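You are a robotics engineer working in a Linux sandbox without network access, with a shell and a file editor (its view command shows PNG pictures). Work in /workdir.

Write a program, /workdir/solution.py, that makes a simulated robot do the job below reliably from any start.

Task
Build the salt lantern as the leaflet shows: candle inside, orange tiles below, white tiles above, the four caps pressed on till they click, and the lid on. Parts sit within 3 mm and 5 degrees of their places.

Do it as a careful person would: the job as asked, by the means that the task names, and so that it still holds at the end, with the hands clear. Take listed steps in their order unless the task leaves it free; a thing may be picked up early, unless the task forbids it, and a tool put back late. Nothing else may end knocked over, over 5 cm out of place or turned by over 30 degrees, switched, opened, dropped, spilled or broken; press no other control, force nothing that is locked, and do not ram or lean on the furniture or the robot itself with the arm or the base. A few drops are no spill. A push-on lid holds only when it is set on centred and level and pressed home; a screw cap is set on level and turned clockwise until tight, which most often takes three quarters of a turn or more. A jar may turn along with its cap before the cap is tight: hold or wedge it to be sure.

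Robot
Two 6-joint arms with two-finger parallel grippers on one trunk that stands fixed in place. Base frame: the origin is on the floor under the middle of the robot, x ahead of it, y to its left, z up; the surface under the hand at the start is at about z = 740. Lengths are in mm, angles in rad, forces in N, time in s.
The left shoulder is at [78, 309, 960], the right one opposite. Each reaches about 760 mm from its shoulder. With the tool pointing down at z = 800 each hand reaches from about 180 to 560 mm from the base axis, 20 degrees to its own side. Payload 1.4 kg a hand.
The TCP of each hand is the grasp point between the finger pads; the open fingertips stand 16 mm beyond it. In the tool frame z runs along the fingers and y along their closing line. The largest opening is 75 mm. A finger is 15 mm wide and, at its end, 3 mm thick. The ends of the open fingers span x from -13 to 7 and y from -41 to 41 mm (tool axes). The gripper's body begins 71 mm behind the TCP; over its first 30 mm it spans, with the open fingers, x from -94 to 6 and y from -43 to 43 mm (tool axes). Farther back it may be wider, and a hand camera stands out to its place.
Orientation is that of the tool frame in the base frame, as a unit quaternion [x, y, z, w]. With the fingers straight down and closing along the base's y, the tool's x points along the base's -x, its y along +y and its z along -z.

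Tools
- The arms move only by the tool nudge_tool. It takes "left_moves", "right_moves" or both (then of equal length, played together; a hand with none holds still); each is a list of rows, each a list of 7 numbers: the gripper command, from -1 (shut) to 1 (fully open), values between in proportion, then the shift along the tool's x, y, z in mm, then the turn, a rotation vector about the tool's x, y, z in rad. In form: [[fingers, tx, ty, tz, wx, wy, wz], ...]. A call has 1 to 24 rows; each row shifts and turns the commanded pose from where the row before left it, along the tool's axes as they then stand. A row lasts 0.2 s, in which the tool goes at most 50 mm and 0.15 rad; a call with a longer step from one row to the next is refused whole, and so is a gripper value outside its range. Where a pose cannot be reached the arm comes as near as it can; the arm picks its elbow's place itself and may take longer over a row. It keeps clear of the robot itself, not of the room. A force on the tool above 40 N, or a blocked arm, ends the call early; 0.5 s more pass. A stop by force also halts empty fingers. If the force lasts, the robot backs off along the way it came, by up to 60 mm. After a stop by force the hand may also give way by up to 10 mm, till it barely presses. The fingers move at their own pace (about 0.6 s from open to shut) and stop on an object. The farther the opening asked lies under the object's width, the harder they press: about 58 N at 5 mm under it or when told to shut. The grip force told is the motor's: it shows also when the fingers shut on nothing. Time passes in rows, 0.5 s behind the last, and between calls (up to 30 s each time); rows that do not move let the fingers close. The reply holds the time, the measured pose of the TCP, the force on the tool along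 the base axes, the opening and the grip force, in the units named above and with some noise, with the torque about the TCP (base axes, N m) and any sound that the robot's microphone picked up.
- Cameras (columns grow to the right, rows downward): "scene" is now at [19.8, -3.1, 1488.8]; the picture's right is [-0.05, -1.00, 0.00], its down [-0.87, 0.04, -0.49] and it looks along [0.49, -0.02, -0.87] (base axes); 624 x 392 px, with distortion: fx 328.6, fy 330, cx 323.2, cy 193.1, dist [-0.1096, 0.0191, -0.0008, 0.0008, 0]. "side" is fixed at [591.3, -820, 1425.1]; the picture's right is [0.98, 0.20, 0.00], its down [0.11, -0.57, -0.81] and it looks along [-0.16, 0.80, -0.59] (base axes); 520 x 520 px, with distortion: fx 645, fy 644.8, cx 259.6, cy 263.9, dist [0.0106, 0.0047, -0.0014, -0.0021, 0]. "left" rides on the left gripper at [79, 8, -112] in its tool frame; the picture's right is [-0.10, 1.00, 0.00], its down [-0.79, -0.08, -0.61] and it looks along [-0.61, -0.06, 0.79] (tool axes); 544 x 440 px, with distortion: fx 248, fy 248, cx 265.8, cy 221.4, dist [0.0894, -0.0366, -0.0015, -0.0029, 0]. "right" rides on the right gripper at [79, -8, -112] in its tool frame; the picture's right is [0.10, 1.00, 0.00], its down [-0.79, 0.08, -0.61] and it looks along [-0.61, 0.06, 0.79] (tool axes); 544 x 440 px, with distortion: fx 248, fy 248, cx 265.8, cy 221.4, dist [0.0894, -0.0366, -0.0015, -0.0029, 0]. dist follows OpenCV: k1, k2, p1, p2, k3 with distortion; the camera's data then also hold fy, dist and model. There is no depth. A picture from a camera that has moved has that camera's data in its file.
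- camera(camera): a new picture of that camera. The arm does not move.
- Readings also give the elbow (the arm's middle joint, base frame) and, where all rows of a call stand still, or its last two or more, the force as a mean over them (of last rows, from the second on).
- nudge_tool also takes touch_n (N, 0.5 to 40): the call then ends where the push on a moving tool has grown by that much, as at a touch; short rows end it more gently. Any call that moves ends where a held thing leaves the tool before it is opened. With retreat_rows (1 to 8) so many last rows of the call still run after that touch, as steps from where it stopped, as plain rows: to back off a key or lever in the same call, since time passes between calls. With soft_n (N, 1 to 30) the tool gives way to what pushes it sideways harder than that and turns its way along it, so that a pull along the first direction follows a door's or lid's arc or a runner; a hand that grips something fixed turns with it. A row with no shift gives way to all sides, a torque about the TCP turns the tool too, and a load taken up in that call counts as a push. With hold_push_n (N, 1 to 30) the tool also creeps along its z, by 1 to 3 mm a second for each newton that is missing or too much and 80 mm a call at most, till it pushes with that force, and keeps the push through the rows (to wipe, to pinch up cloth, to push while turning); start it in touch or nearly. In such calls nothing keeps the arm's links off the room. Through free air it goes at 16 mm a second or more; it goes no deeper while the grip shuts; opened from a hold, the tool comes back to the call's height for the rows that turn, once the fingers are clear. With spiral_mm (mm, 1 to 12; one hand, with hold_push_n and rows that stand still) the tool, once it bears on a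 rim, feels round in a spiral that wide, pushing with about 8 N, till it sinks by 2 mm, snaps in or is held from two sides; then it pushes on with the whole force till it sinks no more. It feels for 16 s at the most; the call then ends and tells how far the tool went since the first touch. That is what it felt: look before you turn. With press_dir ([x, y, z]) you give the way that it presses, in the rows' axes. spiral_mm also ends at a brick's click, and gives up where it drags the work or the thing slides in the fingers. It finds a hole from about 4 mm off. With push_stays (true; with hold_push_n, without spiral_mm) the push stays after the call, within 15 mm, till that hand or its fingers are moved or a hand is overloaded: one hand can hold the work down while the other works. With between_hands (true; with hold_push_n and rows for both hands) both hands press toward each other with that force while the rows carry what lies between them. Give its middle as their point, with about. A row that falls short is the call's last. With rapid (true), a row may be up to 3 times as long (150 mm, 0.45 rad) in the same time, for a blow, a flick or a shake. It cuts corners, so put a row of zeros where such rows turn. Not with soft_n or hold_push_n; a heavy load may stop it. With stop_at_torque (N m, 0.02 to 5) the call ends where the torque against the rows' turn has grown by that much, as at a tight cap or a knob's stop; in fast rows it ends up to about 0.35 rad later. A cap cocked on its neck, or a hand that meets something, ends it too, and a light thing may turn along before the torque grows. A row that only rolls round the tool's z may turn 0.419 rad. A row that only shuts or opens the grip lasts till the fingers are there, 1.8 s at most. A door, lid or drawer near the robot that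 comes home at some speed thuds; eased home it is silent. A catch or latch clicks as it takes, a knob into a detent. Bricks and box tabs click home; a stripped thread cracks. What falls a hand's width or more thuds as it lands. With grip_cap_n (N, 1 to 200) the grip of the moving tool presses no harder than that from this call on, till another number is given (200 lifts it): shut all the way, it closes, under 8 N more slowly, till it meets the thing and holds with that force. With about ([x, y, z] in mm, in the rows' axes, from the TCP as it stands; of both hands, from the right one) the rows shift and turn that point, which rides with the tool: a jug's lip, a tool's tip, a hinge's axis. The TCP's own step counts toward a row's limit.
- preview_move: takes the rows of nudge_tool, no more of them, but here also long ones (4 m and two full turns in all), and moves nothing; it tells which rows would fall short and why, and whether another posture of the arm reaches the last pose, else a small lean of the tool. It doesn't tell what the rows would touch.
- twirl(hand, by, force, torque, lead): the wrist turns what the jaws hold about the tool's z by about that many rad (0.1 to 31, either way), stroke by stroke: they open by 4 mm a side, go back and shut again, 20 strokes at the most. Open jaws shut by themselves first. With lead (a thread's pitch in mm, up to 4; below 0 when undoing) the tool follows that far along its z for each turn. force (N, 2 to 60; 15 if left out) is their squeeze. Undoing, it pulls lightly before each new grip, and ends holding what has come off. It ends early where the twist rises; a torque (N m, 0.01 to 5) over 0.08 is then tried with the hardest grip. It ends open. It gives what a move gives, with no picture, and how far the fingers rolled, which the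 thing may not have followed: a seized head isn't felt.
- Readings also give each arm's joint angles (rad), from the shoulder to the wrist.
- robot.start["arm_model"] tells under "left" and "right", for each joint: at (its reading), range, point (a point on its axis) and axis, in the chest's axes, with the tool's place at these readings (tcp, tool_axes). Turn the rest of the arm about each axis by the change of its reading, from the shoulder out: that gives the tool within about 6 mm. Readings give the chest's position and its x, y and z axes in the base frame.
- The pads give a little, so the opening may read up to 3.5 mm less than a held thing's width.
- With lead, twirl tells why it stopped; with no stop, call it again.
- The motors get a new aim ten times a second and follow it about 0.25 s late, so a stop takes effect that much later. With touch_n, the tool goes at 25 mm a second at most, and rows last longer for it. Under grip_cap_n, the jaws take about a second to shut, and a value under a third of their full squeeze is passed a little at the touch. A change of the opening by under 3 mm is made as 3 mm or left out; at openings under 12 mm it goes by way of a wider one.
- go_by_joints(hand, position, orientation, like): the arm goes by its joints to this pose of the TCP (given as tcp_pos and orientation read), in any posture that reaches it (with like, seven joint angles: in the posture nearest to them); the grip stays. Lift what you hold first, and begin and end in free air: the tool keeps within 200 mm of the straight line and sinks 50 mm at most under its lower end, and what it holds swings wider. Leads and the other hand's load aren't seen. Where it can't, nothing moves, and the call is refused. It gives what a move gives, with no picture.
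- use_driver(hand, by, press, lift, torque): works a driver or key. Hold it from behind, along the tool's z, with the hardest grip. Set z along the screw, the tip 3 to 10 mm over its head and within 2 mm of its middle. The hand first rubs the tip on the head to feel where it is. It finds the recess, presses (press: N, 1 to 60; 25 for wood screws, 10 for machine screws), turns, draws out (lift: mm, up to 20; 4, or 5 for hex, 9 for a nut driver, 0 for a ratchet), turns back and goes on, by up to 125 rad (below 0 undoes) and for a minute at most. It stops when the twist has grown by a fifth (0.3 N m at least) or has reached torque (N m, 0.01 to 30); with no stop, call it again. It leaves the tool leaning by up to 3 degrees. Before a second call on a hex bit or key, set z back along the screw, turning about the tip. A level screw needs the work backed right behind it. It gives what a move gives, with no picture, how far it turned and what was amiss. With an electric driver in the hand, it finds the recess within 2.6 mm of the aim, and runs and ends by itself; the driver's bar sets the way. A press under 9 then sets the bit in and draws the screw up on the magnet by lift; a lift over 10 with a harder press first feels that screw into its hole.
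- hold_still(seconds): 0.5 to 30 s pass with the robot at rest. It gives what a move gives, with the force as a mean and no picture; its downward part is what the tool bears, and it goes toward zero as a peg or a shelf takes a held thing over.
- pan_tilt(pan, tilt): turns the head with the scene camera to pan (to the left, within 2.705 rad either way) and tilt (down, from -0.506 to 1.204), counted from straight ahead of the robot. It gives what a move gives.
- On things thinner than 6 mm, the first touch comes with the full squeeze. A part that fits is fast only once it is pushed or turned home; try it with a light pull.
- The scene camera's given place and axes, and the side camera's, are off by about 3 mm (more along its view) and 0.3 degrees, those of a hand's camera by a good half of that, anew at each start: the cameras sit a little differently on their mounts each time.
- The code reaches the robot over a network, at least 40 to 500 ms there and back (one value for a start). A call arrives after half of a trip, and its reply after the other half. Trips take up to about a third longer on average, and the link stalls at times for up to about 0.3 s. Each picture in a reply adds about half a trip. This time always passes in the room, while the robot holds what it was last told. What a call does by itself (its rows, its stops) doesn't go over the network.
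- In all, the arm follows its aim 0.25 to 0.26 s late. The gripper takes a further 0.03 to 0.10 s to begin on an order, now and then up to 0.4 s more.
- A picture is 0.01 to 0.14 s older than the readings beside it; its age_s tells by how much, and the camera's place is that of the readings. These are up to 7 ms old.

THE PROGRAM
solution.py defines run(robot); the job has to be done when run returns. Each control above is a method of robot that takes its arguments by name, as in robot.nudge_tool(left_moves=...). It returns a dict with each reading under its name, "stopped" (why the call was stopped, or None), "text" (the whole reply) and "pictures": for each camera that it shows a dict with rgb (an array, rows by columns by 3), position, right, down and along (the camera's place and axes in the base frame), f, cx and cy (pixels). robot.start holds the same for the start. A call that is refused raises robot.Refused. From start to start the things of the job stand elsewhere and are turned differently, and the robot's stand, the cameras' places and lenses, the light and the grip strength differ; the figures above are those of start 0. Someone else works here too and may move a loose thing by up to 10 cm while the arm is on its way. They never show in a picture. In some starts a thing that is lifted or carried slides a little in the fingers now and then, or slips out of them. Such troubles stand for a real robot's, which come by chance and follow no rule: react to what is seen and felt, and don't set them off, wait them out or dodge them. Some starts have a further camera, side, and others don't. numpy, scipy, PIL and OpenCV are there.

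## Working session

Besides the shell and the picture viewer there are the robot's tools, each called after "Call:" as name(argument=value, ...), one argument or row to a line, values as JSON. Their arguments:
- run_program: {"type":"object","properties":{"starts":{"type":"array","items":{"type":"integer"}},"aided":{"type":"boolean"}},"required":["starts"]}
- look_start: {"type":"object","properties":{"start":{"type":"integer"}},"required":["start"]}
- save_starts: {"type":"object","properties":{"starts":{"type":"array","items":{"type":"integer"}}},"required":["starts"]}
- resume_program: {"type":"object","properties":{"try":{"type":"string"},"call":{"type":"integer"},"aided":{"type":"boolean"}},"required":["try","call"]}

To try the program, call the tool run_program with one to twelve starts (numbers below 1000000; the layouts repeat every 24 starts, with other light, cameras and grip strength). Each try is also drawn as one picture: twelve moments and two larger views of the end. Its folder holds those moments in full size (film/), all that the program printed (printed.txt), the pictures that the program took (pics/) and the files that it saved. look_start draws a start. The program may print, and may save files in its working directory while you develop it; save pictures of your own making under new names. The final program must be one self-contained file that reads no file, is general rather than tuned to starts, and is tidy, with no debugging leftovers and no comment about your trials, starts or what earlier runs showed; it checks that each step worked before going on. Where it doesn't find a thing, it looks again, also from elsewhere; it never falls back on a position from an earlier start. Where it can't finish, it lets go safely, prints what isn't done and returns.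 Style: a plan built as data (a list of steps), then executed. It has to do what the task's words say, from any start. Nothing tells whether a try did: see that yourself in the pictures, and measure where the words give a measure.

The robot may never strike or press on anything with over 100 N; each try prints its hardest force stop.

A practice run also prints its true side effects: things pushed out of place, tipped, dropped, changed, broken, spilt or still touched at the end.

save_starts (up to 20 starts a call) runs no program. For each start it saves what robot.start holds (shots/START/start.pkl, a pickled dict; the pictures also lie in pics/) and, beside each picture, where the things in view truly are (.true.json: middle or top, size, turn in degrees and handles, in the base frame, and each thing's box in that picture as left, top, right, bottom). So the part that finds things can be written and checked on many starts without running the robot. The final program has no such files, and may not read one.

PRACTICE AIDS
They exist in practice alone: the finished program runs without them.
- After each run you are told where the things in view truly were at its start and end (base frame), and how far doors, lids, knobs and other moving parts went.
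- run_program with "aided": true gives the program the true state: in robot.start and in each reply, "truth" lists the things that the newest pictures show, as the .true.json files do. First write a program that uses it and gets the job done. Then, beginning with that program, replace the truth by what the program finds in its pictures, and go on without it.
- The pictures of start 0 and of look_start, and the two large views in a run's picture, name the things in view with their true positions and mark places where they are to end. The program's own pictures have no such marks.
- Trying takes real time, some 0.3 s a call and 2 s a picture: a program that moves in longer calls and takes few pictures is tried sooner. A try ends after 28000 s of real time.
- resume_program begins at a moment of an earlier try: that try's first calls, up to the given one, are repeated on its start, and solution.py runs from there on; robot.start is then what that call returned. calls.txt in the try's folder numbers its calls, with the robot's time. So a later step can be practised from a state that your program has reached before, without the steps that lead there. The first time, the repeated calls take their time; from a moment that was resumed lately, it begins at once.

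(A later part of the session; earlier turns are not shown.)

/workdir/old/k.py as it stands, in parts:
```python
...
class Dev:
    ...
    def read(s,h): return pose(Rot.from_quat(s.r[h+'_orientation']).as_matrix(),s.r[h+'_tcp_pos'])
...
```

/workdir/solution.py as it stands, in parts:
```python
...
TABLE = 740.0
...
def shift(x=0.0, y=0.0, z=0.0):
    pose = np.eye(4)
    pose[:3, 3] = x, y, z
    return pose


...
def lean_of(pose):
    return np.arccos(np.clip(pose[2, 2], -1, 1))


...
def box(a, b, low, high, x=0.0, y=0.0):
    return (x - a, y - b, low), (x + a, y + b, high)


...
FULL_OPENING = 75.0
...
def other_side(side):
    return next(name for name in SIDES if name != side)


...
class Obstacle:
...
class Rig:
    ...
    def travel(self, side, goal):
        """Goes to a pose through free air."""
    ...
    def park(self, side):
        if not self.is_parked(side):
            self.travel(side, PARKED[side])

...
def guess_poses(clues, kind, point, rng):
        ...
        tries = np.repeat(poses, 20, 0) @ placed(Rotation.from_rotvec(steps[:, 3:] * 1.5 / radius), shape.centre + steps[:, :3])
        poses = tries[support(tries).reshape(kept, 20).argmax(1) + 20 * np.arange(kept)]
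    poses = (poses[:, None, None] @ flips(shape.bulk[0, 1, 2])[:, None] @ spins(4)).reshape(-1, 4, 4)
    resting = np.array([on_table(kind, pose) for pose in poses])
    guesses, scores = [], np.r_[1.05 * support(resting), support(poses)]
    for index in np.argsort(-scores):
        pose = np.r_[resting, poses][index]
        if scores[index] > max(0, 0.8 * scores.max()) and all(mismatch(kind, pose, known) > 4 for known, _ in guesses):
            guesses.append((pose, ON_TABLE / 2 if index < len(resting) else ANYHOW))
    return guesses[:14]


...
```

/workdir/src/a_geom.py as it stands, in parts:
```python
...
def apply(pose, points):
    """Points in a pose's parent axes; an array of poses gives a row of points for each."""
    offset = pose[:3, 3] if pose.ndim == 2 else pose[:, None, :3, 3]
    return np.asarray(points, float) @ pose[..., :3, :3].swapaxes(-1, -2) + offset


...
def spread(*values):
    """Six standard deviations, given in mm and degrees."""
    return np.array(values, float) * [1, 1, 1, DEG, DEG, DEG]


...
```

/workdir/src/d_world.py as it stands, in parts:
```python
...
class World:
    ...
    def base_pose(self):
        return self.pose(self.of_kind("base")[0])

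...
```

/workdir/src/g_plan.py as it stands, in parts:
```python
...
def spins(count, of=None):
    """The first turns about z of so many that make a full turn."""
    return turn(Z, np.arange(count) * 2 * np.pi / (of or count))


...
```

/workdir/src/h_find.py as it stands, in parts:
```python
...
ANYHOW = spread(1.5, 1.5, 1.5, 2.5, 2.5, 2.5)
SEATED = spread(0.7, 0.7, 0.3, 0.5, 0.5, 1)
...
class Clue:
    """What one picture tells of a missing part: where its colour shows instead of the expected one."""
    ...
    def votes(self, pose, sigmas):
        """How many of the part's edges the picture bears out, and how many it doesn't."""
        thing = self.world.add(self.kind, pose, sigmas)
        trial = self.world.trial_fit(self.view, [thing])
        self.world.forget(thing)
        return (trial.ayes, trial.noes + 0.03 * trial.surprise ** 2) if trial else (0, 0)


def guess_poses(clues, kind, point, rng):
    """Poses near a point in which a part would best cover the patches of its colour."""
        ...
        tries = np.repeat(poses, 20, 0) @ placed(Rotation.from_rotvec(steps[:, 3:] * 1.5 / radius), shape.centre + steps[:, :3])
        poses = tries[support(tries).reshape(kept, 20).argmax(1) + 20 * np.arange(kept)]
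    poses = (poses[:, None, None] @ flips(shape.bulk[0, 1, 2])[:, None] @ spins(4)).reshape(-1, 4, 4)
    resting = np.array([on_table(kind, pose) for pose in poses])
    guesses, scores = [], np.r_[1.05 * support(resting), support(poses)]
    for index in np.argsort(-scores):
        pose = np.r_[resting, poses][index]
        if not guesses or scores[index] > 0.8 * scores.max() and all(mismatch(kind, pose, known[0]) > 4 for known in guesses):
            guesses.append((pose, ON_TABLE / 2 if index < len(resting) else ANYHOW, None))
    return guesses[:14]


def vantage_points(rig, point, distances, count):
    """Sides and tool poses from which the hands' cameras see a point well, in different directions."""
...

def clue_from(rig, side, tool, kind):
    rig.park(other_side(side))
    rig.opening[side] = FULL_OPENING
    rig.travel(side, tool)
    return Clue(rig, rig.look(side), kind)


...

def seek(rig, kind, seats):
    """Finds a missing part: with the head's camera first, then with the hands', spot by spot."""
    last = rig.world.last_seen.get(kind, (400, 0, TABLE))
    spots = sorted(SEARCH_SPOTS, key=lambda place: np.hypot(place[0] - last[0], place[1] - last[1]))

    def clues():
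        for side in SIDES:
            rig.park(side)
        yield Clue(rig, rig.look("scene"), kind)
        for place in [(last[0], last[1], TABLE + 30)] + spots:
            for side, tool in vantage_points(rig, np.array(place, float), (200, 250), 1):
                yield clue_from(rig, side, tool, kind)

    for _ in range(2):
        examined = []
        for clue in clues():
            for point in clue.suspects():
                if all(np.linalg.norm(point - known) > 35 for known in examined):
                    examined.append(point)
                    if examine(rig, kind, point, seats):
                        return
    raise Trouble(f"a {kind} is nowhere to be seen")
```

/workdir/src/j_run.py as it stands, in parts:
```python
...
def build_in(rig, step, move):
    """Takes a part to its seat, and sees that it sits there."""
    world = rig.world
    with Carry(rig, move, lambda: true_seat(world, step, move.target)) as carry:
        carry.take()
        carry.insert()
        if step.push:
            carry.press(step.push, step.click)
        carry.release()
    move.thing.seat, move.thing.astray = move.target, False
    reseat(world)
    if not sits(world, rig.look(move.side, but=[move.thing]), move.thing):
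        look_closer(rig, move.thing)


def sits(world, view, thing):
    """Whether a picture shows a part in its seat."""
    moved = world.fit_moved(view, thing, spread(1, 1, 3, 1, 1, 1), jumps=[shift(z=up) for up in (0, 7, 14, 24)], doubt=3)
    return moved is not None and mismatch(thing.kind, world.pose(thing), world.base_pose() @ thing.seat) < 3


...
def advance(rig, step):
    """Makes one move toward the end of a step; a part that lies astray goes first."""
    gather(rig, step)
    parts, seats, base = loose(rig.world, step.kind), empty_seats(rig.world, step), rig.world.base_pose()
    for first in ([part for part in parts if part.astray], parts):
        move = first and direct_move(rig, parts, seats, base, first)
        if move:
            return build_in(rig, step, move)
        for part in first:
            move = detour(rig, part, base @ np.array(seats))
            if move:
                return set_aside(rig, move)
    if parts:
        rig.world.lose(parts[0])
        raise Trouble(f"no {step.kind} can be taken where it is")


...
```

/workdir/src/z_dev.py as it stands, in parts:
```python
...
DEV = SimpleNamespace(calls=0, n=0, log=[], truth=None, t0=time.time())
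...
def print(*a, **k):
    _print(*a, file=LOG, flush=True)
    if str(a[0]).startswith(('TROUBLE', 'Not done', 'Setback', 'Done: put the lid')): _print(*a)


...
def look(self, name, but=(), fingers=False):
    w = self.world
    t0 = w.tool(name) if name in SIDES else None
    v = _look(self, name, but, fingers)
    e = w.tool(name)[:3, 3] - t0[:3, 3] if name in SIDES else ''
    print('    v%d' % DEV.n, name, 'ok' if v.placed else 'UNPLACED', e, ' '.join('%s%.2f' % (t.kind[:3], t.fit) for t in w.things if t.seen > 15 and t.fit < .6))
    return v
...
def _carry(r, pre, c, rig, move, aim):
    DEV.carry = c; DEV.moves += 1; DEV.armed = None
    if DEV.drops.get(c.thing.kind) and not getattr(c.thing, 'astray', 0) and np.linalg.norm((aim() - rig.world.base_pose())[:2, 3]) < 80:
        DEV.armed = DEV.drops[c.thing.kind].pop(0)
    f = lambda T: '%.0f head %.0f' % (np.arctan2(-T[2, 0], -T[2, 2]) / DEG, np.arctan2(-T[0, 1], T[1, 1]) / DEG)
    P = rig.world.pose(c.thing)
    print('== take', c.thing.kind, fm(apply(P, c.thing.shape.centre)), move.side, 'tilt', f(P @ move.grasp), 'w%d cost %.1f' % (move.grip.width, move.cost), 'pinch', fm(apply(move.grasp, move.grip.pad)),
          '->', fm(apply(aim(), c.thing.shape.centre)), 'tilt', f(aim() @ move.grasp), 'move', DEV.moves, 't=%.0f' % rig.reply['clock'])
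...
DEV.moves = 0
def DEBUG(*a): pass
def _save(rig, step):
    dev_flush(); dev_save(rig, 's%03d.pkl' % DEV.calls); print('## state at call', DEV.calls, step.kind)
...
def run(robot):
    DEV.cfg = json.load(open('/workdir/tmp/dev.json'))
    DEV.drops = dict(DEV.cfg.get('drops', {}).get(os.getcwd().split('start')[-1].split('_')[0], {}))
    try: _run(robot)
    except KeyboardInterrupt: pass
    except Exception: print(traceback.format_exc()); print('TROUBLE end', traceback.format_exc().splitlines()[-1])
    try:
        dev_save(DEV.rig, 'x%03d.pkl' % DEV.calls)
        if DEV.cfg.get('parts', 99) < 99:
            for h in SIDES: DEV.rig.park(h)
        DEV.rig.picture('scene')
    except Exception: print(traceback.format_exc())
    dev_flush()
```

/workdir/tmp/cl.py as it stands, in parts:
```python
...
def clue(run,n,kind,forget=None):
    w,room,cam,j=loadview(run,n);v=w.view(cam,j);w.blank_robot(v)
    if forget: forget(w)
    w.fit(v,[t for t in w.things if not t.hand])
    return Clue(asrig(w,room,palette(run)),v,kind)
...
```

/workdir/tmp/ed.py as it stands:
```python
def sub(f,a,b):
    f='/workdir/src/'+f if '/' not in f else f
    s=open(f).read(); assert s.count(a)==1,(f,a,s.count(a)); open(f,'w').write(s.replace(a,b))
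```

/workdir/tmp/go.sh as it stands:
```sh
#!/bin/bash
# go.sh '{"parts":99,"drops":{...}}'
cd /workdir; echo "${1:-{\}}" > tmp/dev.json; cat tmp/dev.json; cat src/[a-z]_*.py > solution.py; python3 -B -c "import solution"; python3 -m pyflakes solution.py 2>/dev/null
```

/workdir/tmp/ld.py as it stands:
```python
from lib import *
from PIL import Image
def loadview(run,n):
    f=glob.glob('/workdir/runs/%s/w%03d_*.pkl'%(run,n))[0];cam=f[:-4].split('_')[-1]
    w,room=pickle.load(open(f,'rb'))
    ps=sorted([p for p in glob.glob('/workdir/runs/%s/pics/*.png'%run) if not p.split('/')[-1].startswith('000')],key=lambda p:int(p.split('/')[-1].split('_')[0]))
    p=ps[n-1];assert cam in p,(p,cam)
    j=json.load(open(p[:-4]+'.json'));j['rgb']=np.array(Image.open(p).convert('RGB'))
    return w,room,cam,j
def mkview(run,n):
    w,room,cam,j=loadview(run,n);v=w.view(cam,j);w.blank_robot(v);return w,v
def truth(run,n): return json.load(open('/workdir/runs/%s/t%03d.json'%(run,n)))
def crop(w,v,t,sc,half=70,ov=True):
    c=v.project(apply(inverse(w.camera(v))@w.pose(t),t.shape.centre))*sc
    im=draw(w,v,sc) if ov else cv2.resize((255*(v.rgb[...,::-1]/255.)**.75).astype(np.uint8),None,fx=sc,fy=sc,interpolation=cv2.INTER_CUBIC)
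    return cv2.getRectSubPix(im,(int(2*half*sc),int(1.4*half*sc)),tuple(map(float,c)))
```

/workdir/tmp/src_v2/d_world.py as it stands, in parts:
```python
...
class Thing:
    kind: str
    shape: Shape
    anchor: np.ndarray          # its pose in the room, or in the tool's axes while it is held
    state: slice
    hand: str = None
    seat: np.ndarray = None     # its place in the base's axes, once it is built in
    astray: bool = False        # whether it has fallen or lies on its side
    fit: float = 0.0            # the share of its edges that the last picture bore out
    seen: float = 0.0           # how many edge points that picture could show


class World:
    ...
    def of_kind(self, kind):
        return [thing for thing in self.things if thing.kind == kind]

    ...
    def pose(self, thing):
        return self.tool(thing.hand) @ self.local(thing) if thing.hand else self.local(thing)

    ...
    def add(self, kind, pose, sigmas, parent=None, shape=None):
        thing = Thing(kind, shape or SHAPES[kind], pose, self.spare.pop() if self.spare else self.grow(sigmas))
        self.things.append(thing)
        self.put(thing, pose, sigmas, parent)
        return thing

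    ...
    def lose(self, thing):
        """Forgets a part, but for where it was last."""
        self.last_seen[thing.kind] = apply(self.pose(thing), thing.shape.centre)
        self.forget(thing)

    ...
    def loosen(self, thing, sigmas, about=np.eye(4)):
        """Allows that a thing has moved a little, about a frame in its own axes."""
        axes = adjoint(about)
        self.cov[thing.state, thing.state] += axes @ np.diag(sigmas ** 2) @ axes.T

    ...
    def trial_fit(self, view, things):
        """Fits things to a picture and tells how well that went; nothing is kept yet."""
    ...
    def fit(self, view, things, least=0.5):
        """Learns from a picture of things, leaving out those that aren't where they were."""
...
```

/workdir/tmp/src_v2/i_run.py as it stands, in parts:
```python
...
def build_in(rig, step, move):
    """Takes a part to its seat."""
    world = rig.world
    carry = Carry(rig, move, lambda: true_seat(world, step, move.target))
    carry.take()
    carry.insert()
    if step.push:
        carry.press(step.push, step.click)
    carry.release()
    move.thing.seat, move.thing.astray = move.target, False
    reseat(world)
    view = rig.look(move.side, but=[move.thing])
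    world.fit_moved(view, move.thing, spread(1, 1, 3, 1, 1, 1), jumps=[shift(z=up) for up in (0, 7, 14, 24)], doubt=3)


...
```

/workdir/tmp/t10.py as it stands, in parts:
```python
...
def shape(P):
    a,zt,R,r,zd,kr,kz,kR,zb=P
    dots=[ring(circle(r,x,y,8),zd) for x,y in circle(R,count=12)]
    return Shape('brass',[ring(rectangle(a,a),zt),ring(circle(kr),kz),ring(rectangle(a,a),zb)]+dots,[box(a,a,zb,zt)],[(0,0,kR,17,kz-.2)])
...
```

```bash
cd /workdir && sed -n 61,157p runs/017_start5/log.txt | grep -v creep | cut -c1-170; cat > tmp/t20.py <<'E'
from ld import *
run=sys.argv[1]
for n in range(int(sys.argv[2]),int(sys.argv[3])+1):
    w,v=mkview(run,n)
    if v.name=='scene': continue
    ps=w.of_kind('post')
    tool=w.tool(v.name)[:3,3]
    t=min(ps,key=lambda t:np.linalg.norm(apply(w.pose(t),t.shape.centre)-tool))
    w.fit(v,[k for k in w.things if not k.hand and k is not t])
    a=t.anchor;w.loosen(t,spread(1,1,1,1,1,2));o=[]
    for s in spins(4):
        t.anchor=a@s;tr=w.trial_fit(v,[t]);o.append('%.1f:%.1f'%(tr.ayes,tr.noes) if tr else '-')
    c=apply(w.pose(t),t.shape.centre);x=min([x for x in truth(run,n) if 'post' in x['name']],key=lambda x:np.linalg.norm(x['centre']-c))
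    print(n,t.hand,c,o,x['tilt'],x['yaw'])
E
OMP_NUM_THREADS=1 python3 tmp/t20.py 017_start5 18 47
```

```text
== take post [463.0 85.2 822.1] right tilt 30 head 6 w21 cost 0.0 pinch [0.0 0.0 80.0] -> [474.2 -96.8 823.8] tilt 30 head 89 move 2 t=128
    v19 right ok [ 1.84 -6.23 -2.25] cap0.26
      post steady fit 0.68/152 (5.2:3.3 s1.7) d[-0.0 -0.0 -0.0 0.1 0.0 0.0] TRUE [1.5 4.6 -0.0] tilt 0/0.2
    v20 right ok [ 0.62 -0.46  1.41] 
      post steady fit 0.80/122 (4.0:1.4 s0.4) d[0.0 0.0 -0.0 0.0 -0.0 -0.0] TRUE [1.6 5.0 -0.1] tilt 0/0.2
    v21 right ok [ 0.8  -0.86 -0.  ] 
      post MOVED fit 0.84/164 (5.2:1.0 s0.7) d[-0.5 -0.1 -0.1 -0.0 -0.0 -1.1] TRUE [2.1 5.3 -0.0] tilt 0/0.2 was 3.8:1.5
    c74 grip 0 -> 21.2, tool moved [-0.4 -0.9 -0.8]
    v22 right ok [-0.64  0.47 -0.03] 
      post(held) steady fit 0.79/64 (2.8:1.4 s1.4) d[0.3 0.4 0.0 0.1 -0.0 -0.1] TRUE [2.4 5.3 0.9] tilt 0/0.2
    v23 right ok [-0.64  0.55  0.13] cap0.32
      post(held) steady fit 0.87/89 (4.1:1.3 s1.2) d[0.8 0.3 0.0 0.2 -0.3 0.0] TRUE [1.4 5.3 0.4] tilt 0/0.3
   DROP at [474.0 -105.7 919.7]
    c81 grip 41 -> 41.2, tool moved [0.5 -0.1 -1.8]
    c82 grip 0 -> 0.0, tool moved [-0.2 0.5 0.1]
   give_up at call 82 dropped on purpose
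    c83 grip 0 -> 0.0, tool moved [0.0 0.0 0.0]
    c84 grip 0 -> 0.0, tool moved [0.0 0.0 0.0]
    c85 grip 0 -> 0.0, tool moved [0.0 0.0 0.0]
    c86 grip 42 -> 42.2, tool moved [-0.1 0.1 -0.6]
Setback: dropped on purpose.
## state at call 88 post
    v24 scene ok  
   suspects v24 post ['[513.1 -129.2 740.0]', '[329.0 -307.6 777.9]', '[331.0 -227.5 775.6]']
    v25 right ok [-1.65 -0.35  3.45] can0.48
    v26 right ok [ 0.84 -0.45  0.76] 
    v27 right ok [-1.14  2.47  0.72] 
   EXAMINE post [513.1 -129.2 740.0] v25..27 seats 0 -> [410.7 -96.9 778.1] lean 90 yaw 86  TRUE groove [6.3 4.9 -0.1] tilt 90 yaw 88.0
== take post [410.7 -96.9 778.1] right tilt 10 head -4 w21 cost 23.1 pinch [0.0 0.0 104.0] -> [240.0 -20.0 751.0] tilt 10 head 150 move 3 t=201
    v28 right ok [ 1.05 -1.62  0.67] 
      post steady fit 0.76/148 (7.0:3.0 s1.7) d[0.0 0.1 -0.2 0.2 -0.3 0.2] TRUE [6.1 5.1 -0.3] tilt 90/89.9
    v29 right ok [ 0.23 -0.39  0.52] whi0.58
      post steady fit 0.73/103 (5.8:3.0 s1.3) d[0.0 0.0 -0.0 0.0 -0.1 0.2] TRUE [6.1 5.2 -0.3] tilt 90/89.9
    v30 right ok [-0.22  0.42  0.28] 
      post steady fit 0.69/101 (5.6:3.3 s1.0) d[-0.0 0.0 0.0 0.0 -0.0 0.2] TRUE [6.1 5.3 -0.3] tilt 90/89.9
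    c107 grip 0 -> 21.2, tool moved [-0.0 -0.3 -0.1]
    v31 right ok [0.08 0.24 0.16] 
      post(held) steady fit 0.77/52 (4.8:1.6 s2.2) d[-0.7 -0.5 -0.3 -0.1 0.5 0.1] TRUE [5.8 4.9 0.3] tilt 90/90.0
    v32 right ok [-0.04  0.21 -0.32] 
      post(held) steady fit 0.89/51 (5.5:0.8 s1.5) d[-0.2 -0.1 -0.1 0.0 0.1 0.2] TRUE [6.2 5.6 -0.8] tilt 89/89.4
    v33 right ok [ 1.85 -4.79 -0.38] 
      post(held) steady fit 0.64/51 (4.0:2.3 s0.9) d[-0.0 0.3 -0.0 0.1 -0.0 0.2] TRUE [5.2 1.1 -0.6] tilt 89/89.4
    v34 right ok [-0.35 -0.02  0.37] 
      post(held) steady fit 0.61/51 (3.7:2.6 s0.4) d[-0.0 0.1 0.0 0.0 0.0 0.0] TRUE [4.8 1.2 -0.4] tilt 90/90.0
    c118 grip 42 -> 42.2, tool moved [-0.2 0.1 -0.1]
    v35 right ok [-0.1  -0.49 -0.09] 
      post steady fit 0.85/116 (6.7:2.2 s0.7) d[1.1 -0.0 0.7 -0.0 -0.2 0.0] TRUE [4.2 2.1 -0.0] tilt 90/90.0
## state at call 121 post
== take post [240.8 -21.1 751.0] right tilt -25 head -30 w21 cost 6.8 pinch [0.0 0.0 60.0] -> [378.7 -4.9 824.1] tilt 65 head -1 move 4 t=252
    v36 right ok [ 1.54 -1.52 -0.83] hol0.31
      post steady fit 0.93/215 (5.9:1.5 s1.3) d[-0.0 0.0 -0.1 -0.0 0.0 0.0] TRUE [4.4 1.9 0.0] tilt 90/90.0
    v37 right ok [ 0.62 -1.21  0.23] 
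      post steady fit 0.81/192 (3.1:1.0 s1.4) d[-0.0 0.0 -0.1 -0.0 0.0 -0.0] TRUE [4.5 1.9 0.0] tilt 90/90.0
    v38 right ok [ 1.18 -0.37  0.49] 
      post steady fit 0.79/131 (2.4:0.7 s0.9) d[0.0 0.0 -0.0 -0.0 -0.0 -0.0] TRUE [4.5 1.9 0.0] tilt 90/90.0
    c131 grip 0 -> 21.2, tool moved [0.3 0.4 0.2]
    v39 right ok [-0.37 -0.29  0.03] 
      post(held) steady fit 0.98/66 (3.1:0.0 s0.7) d[0.1 0.1 -0.2 0.0 -0.1 -0.0] TRUE [4.8 1.6 0.1] tilt 90/89.9
    v40 right ok [-0.33  0.18 -0.55] hol0.32
      post(held) MOVED fit 0.93/89 (3.9:0.2 s2.4) d[0.1 -2.7 -0.2 -4.8 -0.1 -0.1] TRUE [5.1 1.1 3.1] tilt 90/94.9 was 2.4:0.7
    v41 right ok [-0.47 -4.26 -1.35] 
      post(held) steady fit 0.87/90 (3.4:0.7 s1.0) d[0.0 0.9 0.1 1.1 -0.0 -0.1] TRUE [2.9 5.2 0.1] tilt 5/1.0
    v42 right ok [-1.01  0.37 -1.19] whi0.13
      post(held) steady fit 0.98/90 (4.0:0.1 s1.4) d[-0.1 0.5 -0.0 0.3 -0.0 -0.0] TRUE [2.8 4.8 -0.1] tilt 4/0.5
    v43 right ok [ 0.49 -0.55 -0.38] 
      post(held) steady fit 0.88/90 (3.7:0.5 s0.8) d[-0.0 0.2 -0.0 0.2 0.0 -0.0] TRUE [3.4 5.2 0.4] tilt 3/0.1
    c153 grip 42 -> 42.2, tool moved [-1.3 -0.1 -1.8]
    v44 right ok [-0.22 -0.46 -0.65] 
      post steady fit 0.93/353 (6.9:1.0 s1.5) d[-0.4 -0.1 0.1 0.0 -0.1 -0.9] TRUE [5.3 4.7 -0.4] tilt 0/0.2
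18 None [463.02  85.14 822.07] ['2.0:0.0', '1.2:0.0', '4.0:0.0', '4.0:0.0'] 0 7.0
19 None [461.52  82.51 822.04] ['5.6:2.4', '6.1:3.3', '5.7:5.7', '5.5:4.6'] 0 7.0
20 None [461.38  81.97 822.07] ['4.8:1.5', '5.2:2.1', '6.6:2.9', '6.5:1.8'] 0 7.0
21 None [461.34  81.86 822.07] ['4.2:1.2', '4.6:2.0', '6.4:2.9', '6.1:1.8'] 0 7.0
22 right [460.39  80.44 822.02] ['3.3:1.0', '2.9:2.0', '3.9:2.4', '4.5:0.6'] 0 7.0
23 right [459.2   80.52 862.59] ['4.3:1.0', '3.9:3.4', '3.4:3.9', '7.3:1.2'] 0 7.0
25 None [530.51  88.11 822.08] ['-', '-', '-', '-'] 0 -173.0
26 None [530.51  88.23 822.08] ['-', '-', '-', '-'] 0 -173.0
27 None [530.44  88.22 822.07] ['2.4:0.0', '2.4:0.0', '1.4:0.1', '1.5:0.0'] 0 -173.0
28 None [410.76 -96.84 778.08] ['7.5:2.6', '8.3:3.6', '8.3:4.9', '6.3:5.3'] 90 88.0
29 None [410.89 -97.17 778.25] ['7.8:2.0', '7.6:4.1', '6.7:5.2', '6.9:4.2'] 90 88.0
30 None [410.9  -97.22 778.26] ['6.3:2.8', '6.5:5.2', '7.0:5.6', '4.7:5.4'] 90 88.0
31 right [410.92 -96.82 778.38] ['5.1:1.2', '3.0:3.0', '3.1:4.1', '4.0:3.2'] 90 88.0
32 right [410.73 -97.47 819.58] ['5.8:0.5', '4.0:2.2', '2.8:4.2', '4.3:2.5'] 89 87.0
33 right [242.82 -26.11 776.75] ['4.6:1.7', '2.1:3.6', '2.2:4.4', '2.8:4.0'] 89 -119.0
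34 right [239.16 -21.19 756.45] ['4.3:1.9', '2.2:3.7', '2.1:5.5', '2.6:4.5'] 90 -118.0
35 None [240.72 -19.96 751.  ] ['6.9:1.9', '7.2:2.6', '7.8:4.8', '6.1:4.6'] 90 -118.0
36 None [240.76 -20.99 751.  ] ['5.3:1.1', '5.5:1.2', '5.3:2.7', '4.9:3.7'] 90 -118.0
37 None [240.56 -20.91 750.98] ['5.2:1.1', '3.9:0.8', '4.1:2.4', '5.5:2.6'] 90 -118.0
38 None [240.49 -20.89 750.97] ['5.4:1.0', '3.8:0.7', '3.8:2.4', '5.4:2.7'] 90 -118.0
39 right [240.41 -20.7  750.91] ['6.2:0.1', '4.3:0.0', '4.4:1.7', '6.3:1.7'] 90 -118.0
40 right [239.27 -21.31 792.94] ['2.9:0.3', '3.0:0.2', '3.1:2.3', '3.1:2.3'] 90 -118.0
41 right [377.47  -9.21 860.86] ['5.4:0.8', '2.5:0.6', '3.0:2.2', '5.8:2.0'] 5 -90.0
42 right [376.05  -5.84 838.07] ['6.0:0.2', '3.0:0.2', '4.9:1.3', '6.9:1.1'] 4 -89.0
43 right [378.63  -6.26 839.57] ['5.1:0.0', '4.3:0.0', '3.1:2.1', '4.0:2.2'] 3 -90.0
44 None [377.83  -5.22 824.31] ['7.0:0.9', '3.7:1.0', '4.3:2.8', '4.2:2.2'] 0 -90.0
45 None [453.59 150.59 822.05] ['7.6:0.8', '7.2:2.5', '5.4:3.8', '6.7:1.5'] 0 7.0
46 None [454.88 150.67 822.14] ['8.6:0.9', '6.5:1.8', '6.2:1.9', '6.3:0.3'] 0 7.0
47 None [453.6  150.7  822.56] ['8.5:0.5', '6.1:1.9', '5.8:2.2', '4.0:0.3'] 0 7.0
```

```bash
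cd /workdir/tmp && python3 - <<'E'
from ed import sub
s=open('/workdir/src/h_find.py').read()
a=s.index('def clue_from(');b=s.index('def seek(')
new='''def clues_from_near(rig, kind, point, distances, count):
    """Looks at a point with the hands' cameras, from those vantage points that the arms get to."""
    for side, tool in vantage_points(rig, point, distances, count):
        try:
            rig.park(other_side(side))
            rig.opening[side] = FULL_OPENING
            rig.travel(side, tool)
        except Trouble:
            continue
        yield Clue(rig, rig.look(side), kind)


def examine(rig, kind, point, seats):
    """Looks at a place from close by. If a missing part is there, adds it to the world and returns it."""
    rig.room["unknown"] = Obstacle(shift(*point), np.array([box(40, 40, -20, 45)]))
    try:
        clues = list(clues_from_near(rig, kind, point, (110, 150, 200), 3))
    finally:
        del rig.room["unknown"]
    return identify(rig.world, clues, kind, point, seats) if clues else None


def votes_of(clues, pose, sigmas):
    """How many of a part's edges the pictures bear out, and how many they don't."""
    return np.sum([clue.votes(pose, sigmas) for clue in clues], 0)


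def seated_pose(clues, base, seats):
    """The pose, its errors and the seat, if the clues clearly show the part in one of the seats."""
    for seat in seats:
        if sum(clue.support((base @ seat)[None]) for clue in clues) > 0:
            ayes, noes = votes_of(clues, base @ seat, SEATED)
            if ayes > 3 * noes + 1:
                return base @ seat, SEATED, seat
    return None


def loose_pose(clues, kind, point, rng):
    """The pose near a point that the colours and edges bear out best, if any, and its errors."""
    guesses, best, most = guess_poses(clues, kind, point, rng), None, 1.0
    supports = sum(clue.support(np.array([pose for pose, _ in guesses])) for clue in clues)
    for (pose, sigmas), support in zip(guesses, supports):
        if support > max(0, 0.6 * supports.max()):
            ayes, noes = votes_of(clues, pose, sigmas)
            merit = ayes - noes + 3 * len(clues) * (support / supports.max() - 1)
            if merit > most and ayes > 1.3 * noes:
                best, most = (pose, sigmas, None), merit
    return best


def identify(world, clues, kind, point, seats):
    """Adds a part to the world in the pose that some clues show, and returns it."""
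    found = seated_pose(clues, world.base_pose(), seats) or loose_pose(clues, kind, point, world.rng)
    if not found:
        return None
    pose, sigmas, seat = found
    if kind == "post":          # only its grooves tell which way it is turned
        ayes, noes = np.transpose([votes_of(clues, pose @ spin, sigmas) for spin in spins(4)])
        quarter = (ayes / (ayes + noes + 1)).argmax()
        pose, seat = pose @ spins(4)[quarter], None if quarter else seat
    thing = world.add(kind, pose, sigmas)
    world.fit(clues[-1].view, [thing])
    thing.seat, thing.sought = seat, True
    thing.astray = seat is None and not (lean_of(pose) < 0.01 and pose[2, 3] < TABLE + 1)
    return thing


'''
s=s[:a]+new+s[b:]
open('/workdir/src/h_find.py','w').write(s)
sub('h_find.py','''            for side, tool in vantage_points(rig, np.array(place, float), (200, 250), 1):
                yield clue_from(rig, side, tool, kind)
''','''            yield from clues_from_near(rig, kind, np.array(place, float), (200, 250), 1)
''')
sub('h_find.py','ON_TABLE / 2 if index < len(resting) else ANYHOW, None))','ON_TABLE / 2 if index < len(resting) else ANYHOW))')
sub('h_find.py','''        """How many of the part's edges the picture bears out, and how many it doesn't."""
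''','')
sub('d_world.py','''    fit: float = 0.0 ''','''    sought: bool = False        # whether it has been missing
    fit: float = 0.0 ''')
sub('j_run.py','''    if not sits(world, rig.look(move.side, but=[move.thing]), move.thing):
        look_closer''','''    view = rig.look(move.side, but=[move.thing])
    if not sits(world, view, move.thing) or (move.thing.sought and step.kind == "post"):
        look_closer''')
sub('j_run.py','''    for first in ([part for part in parts if part.astray], parts):
''','''    astray = [part for part in parts if part.astray]
    in_the_way = any(np.linalg.norm((rig.world.pose(part) - base)[:2, 3]) < 100 for part in astray)
    for first in (astray, [] if in_the_way else parts):
''')
sub('j_run.py','rig.world.lose(parts[0])','rig.world.lose((astray + parts)[0])')
# dev
sub('z_dev.py','def DEBUG(*a): pass\n','')
sub('z_dev.py',"    DEV.cfg = json.load(open('/workdir/tmp/dev.json'))\n","    DEV.cfg = DEV_CFG\n")
sub('z_dev.py','''    f = lambda T:''','''    if DEV.drops.get('move ' + c.thing.kind) and np.linalg.norm((aim() - rig.world.base_pose())[:2, 3]) < 80:
        d = DEV.drops['move ' + c.thing.kind].pop(0); print('   FAKE MOVE', d)
        for t in [c.thing] + (rig.world.of_kind('stand') if c.thing.kind == 'frame' else []): t.anchor = shift(*d) @ t.anchor
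    f = lambda T:''')
open('/workdir/tmp/go.sh','w').write('''#!/bin/bash
cd /workdir; cat src/[a-z]_*.py > solution.py; echo "DEV_CFG = ${1:-{\\}}" >> solution.py; tail -1 solution.py; python3 -B -c "import solution"; python3 -m pyflakes solution.py 2>/dev/null
''')
E
cd /workdir; sed -i '/sol.DEBUG=/d' tmp/t18.py; tmp/go.sh; OMP_NUM_THREADS=1 python3 tmp/t18.py '01[67]_start[0124]' 2>&1 | cut -c1-220
```

```text
DEV_CFG = {}
016_start2 orange tile v62 [ 571.6 -102.4  793.1] -> [ 571.7  -102.6   793.21] lean 0 yaw -90 SEATED err [-0.59  0.22  0.6 ] tilt 0 yaw 90.0 7s
017_start1 post v25 [432.2   1.7 764.2] -> [402.16  -1.78 778.37] lean 92 yaw -165  err [-0.12 -1.14 -0.43] tilt 90 yaw -154.0 12s
017_start1 orange tile v79 [522.5 -54.3 793. ] -> [522.52 -54.31 792.98] lean 1 yaw -91 SEATED err [-0.59  0.12  0.82] tilt 0 yaw 90.0 7s
017_start4 orange tile v59 [ 441.  -410.4  765.1] -> [ 435.64 -390.71  778.67] lean 1 yaw -172  err [ 1.36  0.67 -0.55] tilt 0 yaw 8.0 8s
017_start4 orange tile v62 [ 550.2 -369.6  776.3] -> None 8s
017_start4 orange tile v65 [ 425.9 -347.1  778.9] -> [ 436.25 -389.85  777.67] lean 2 yaw -173  err [ 0.55 -0.05  0.46] tilt 0 yaw 8.0 4s
017_start4 orange tile v69 [ 385.4 -417.1  758. ] -> [ 436.43 -389.02  777.24] lean 180 yaw 7  err [ 1.05 -0.3   0.87] tilt 0 yaw 8.0 3s
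017_start4 orange tile v72 [ 380.3 -380.7  758.5] -> [ 436.06 -388.56  777.84] lean 177 yaw 7  err [ 1.46 -0.48  0.26] tilt 0 yaw 8.0 3s
017_start4 orange tile v91 [ 537.2 -100.3  792.8] -> [536.9  -99.02 792.81] lean 0 yaw -91 SEATED err [ 0.04 -0.29  0.79] tilt 0 yaw 90.0 2s
017_start4 white tile v132 [ 524.9 -102.6  766.7] -> [492.08 -75.3  795.13] lean 163 yaw -1  err [-1.04  1.5  -2.17] tilt 17 yaw 0.0 5s
017_start4 frame v170 [401.1  35.9 740. ] -> [397.9   35.35 758.94] lean 0 yaw -89  err [-0.53  0.16  0.4 ] tilt 0 yaw -88.0 6s
```

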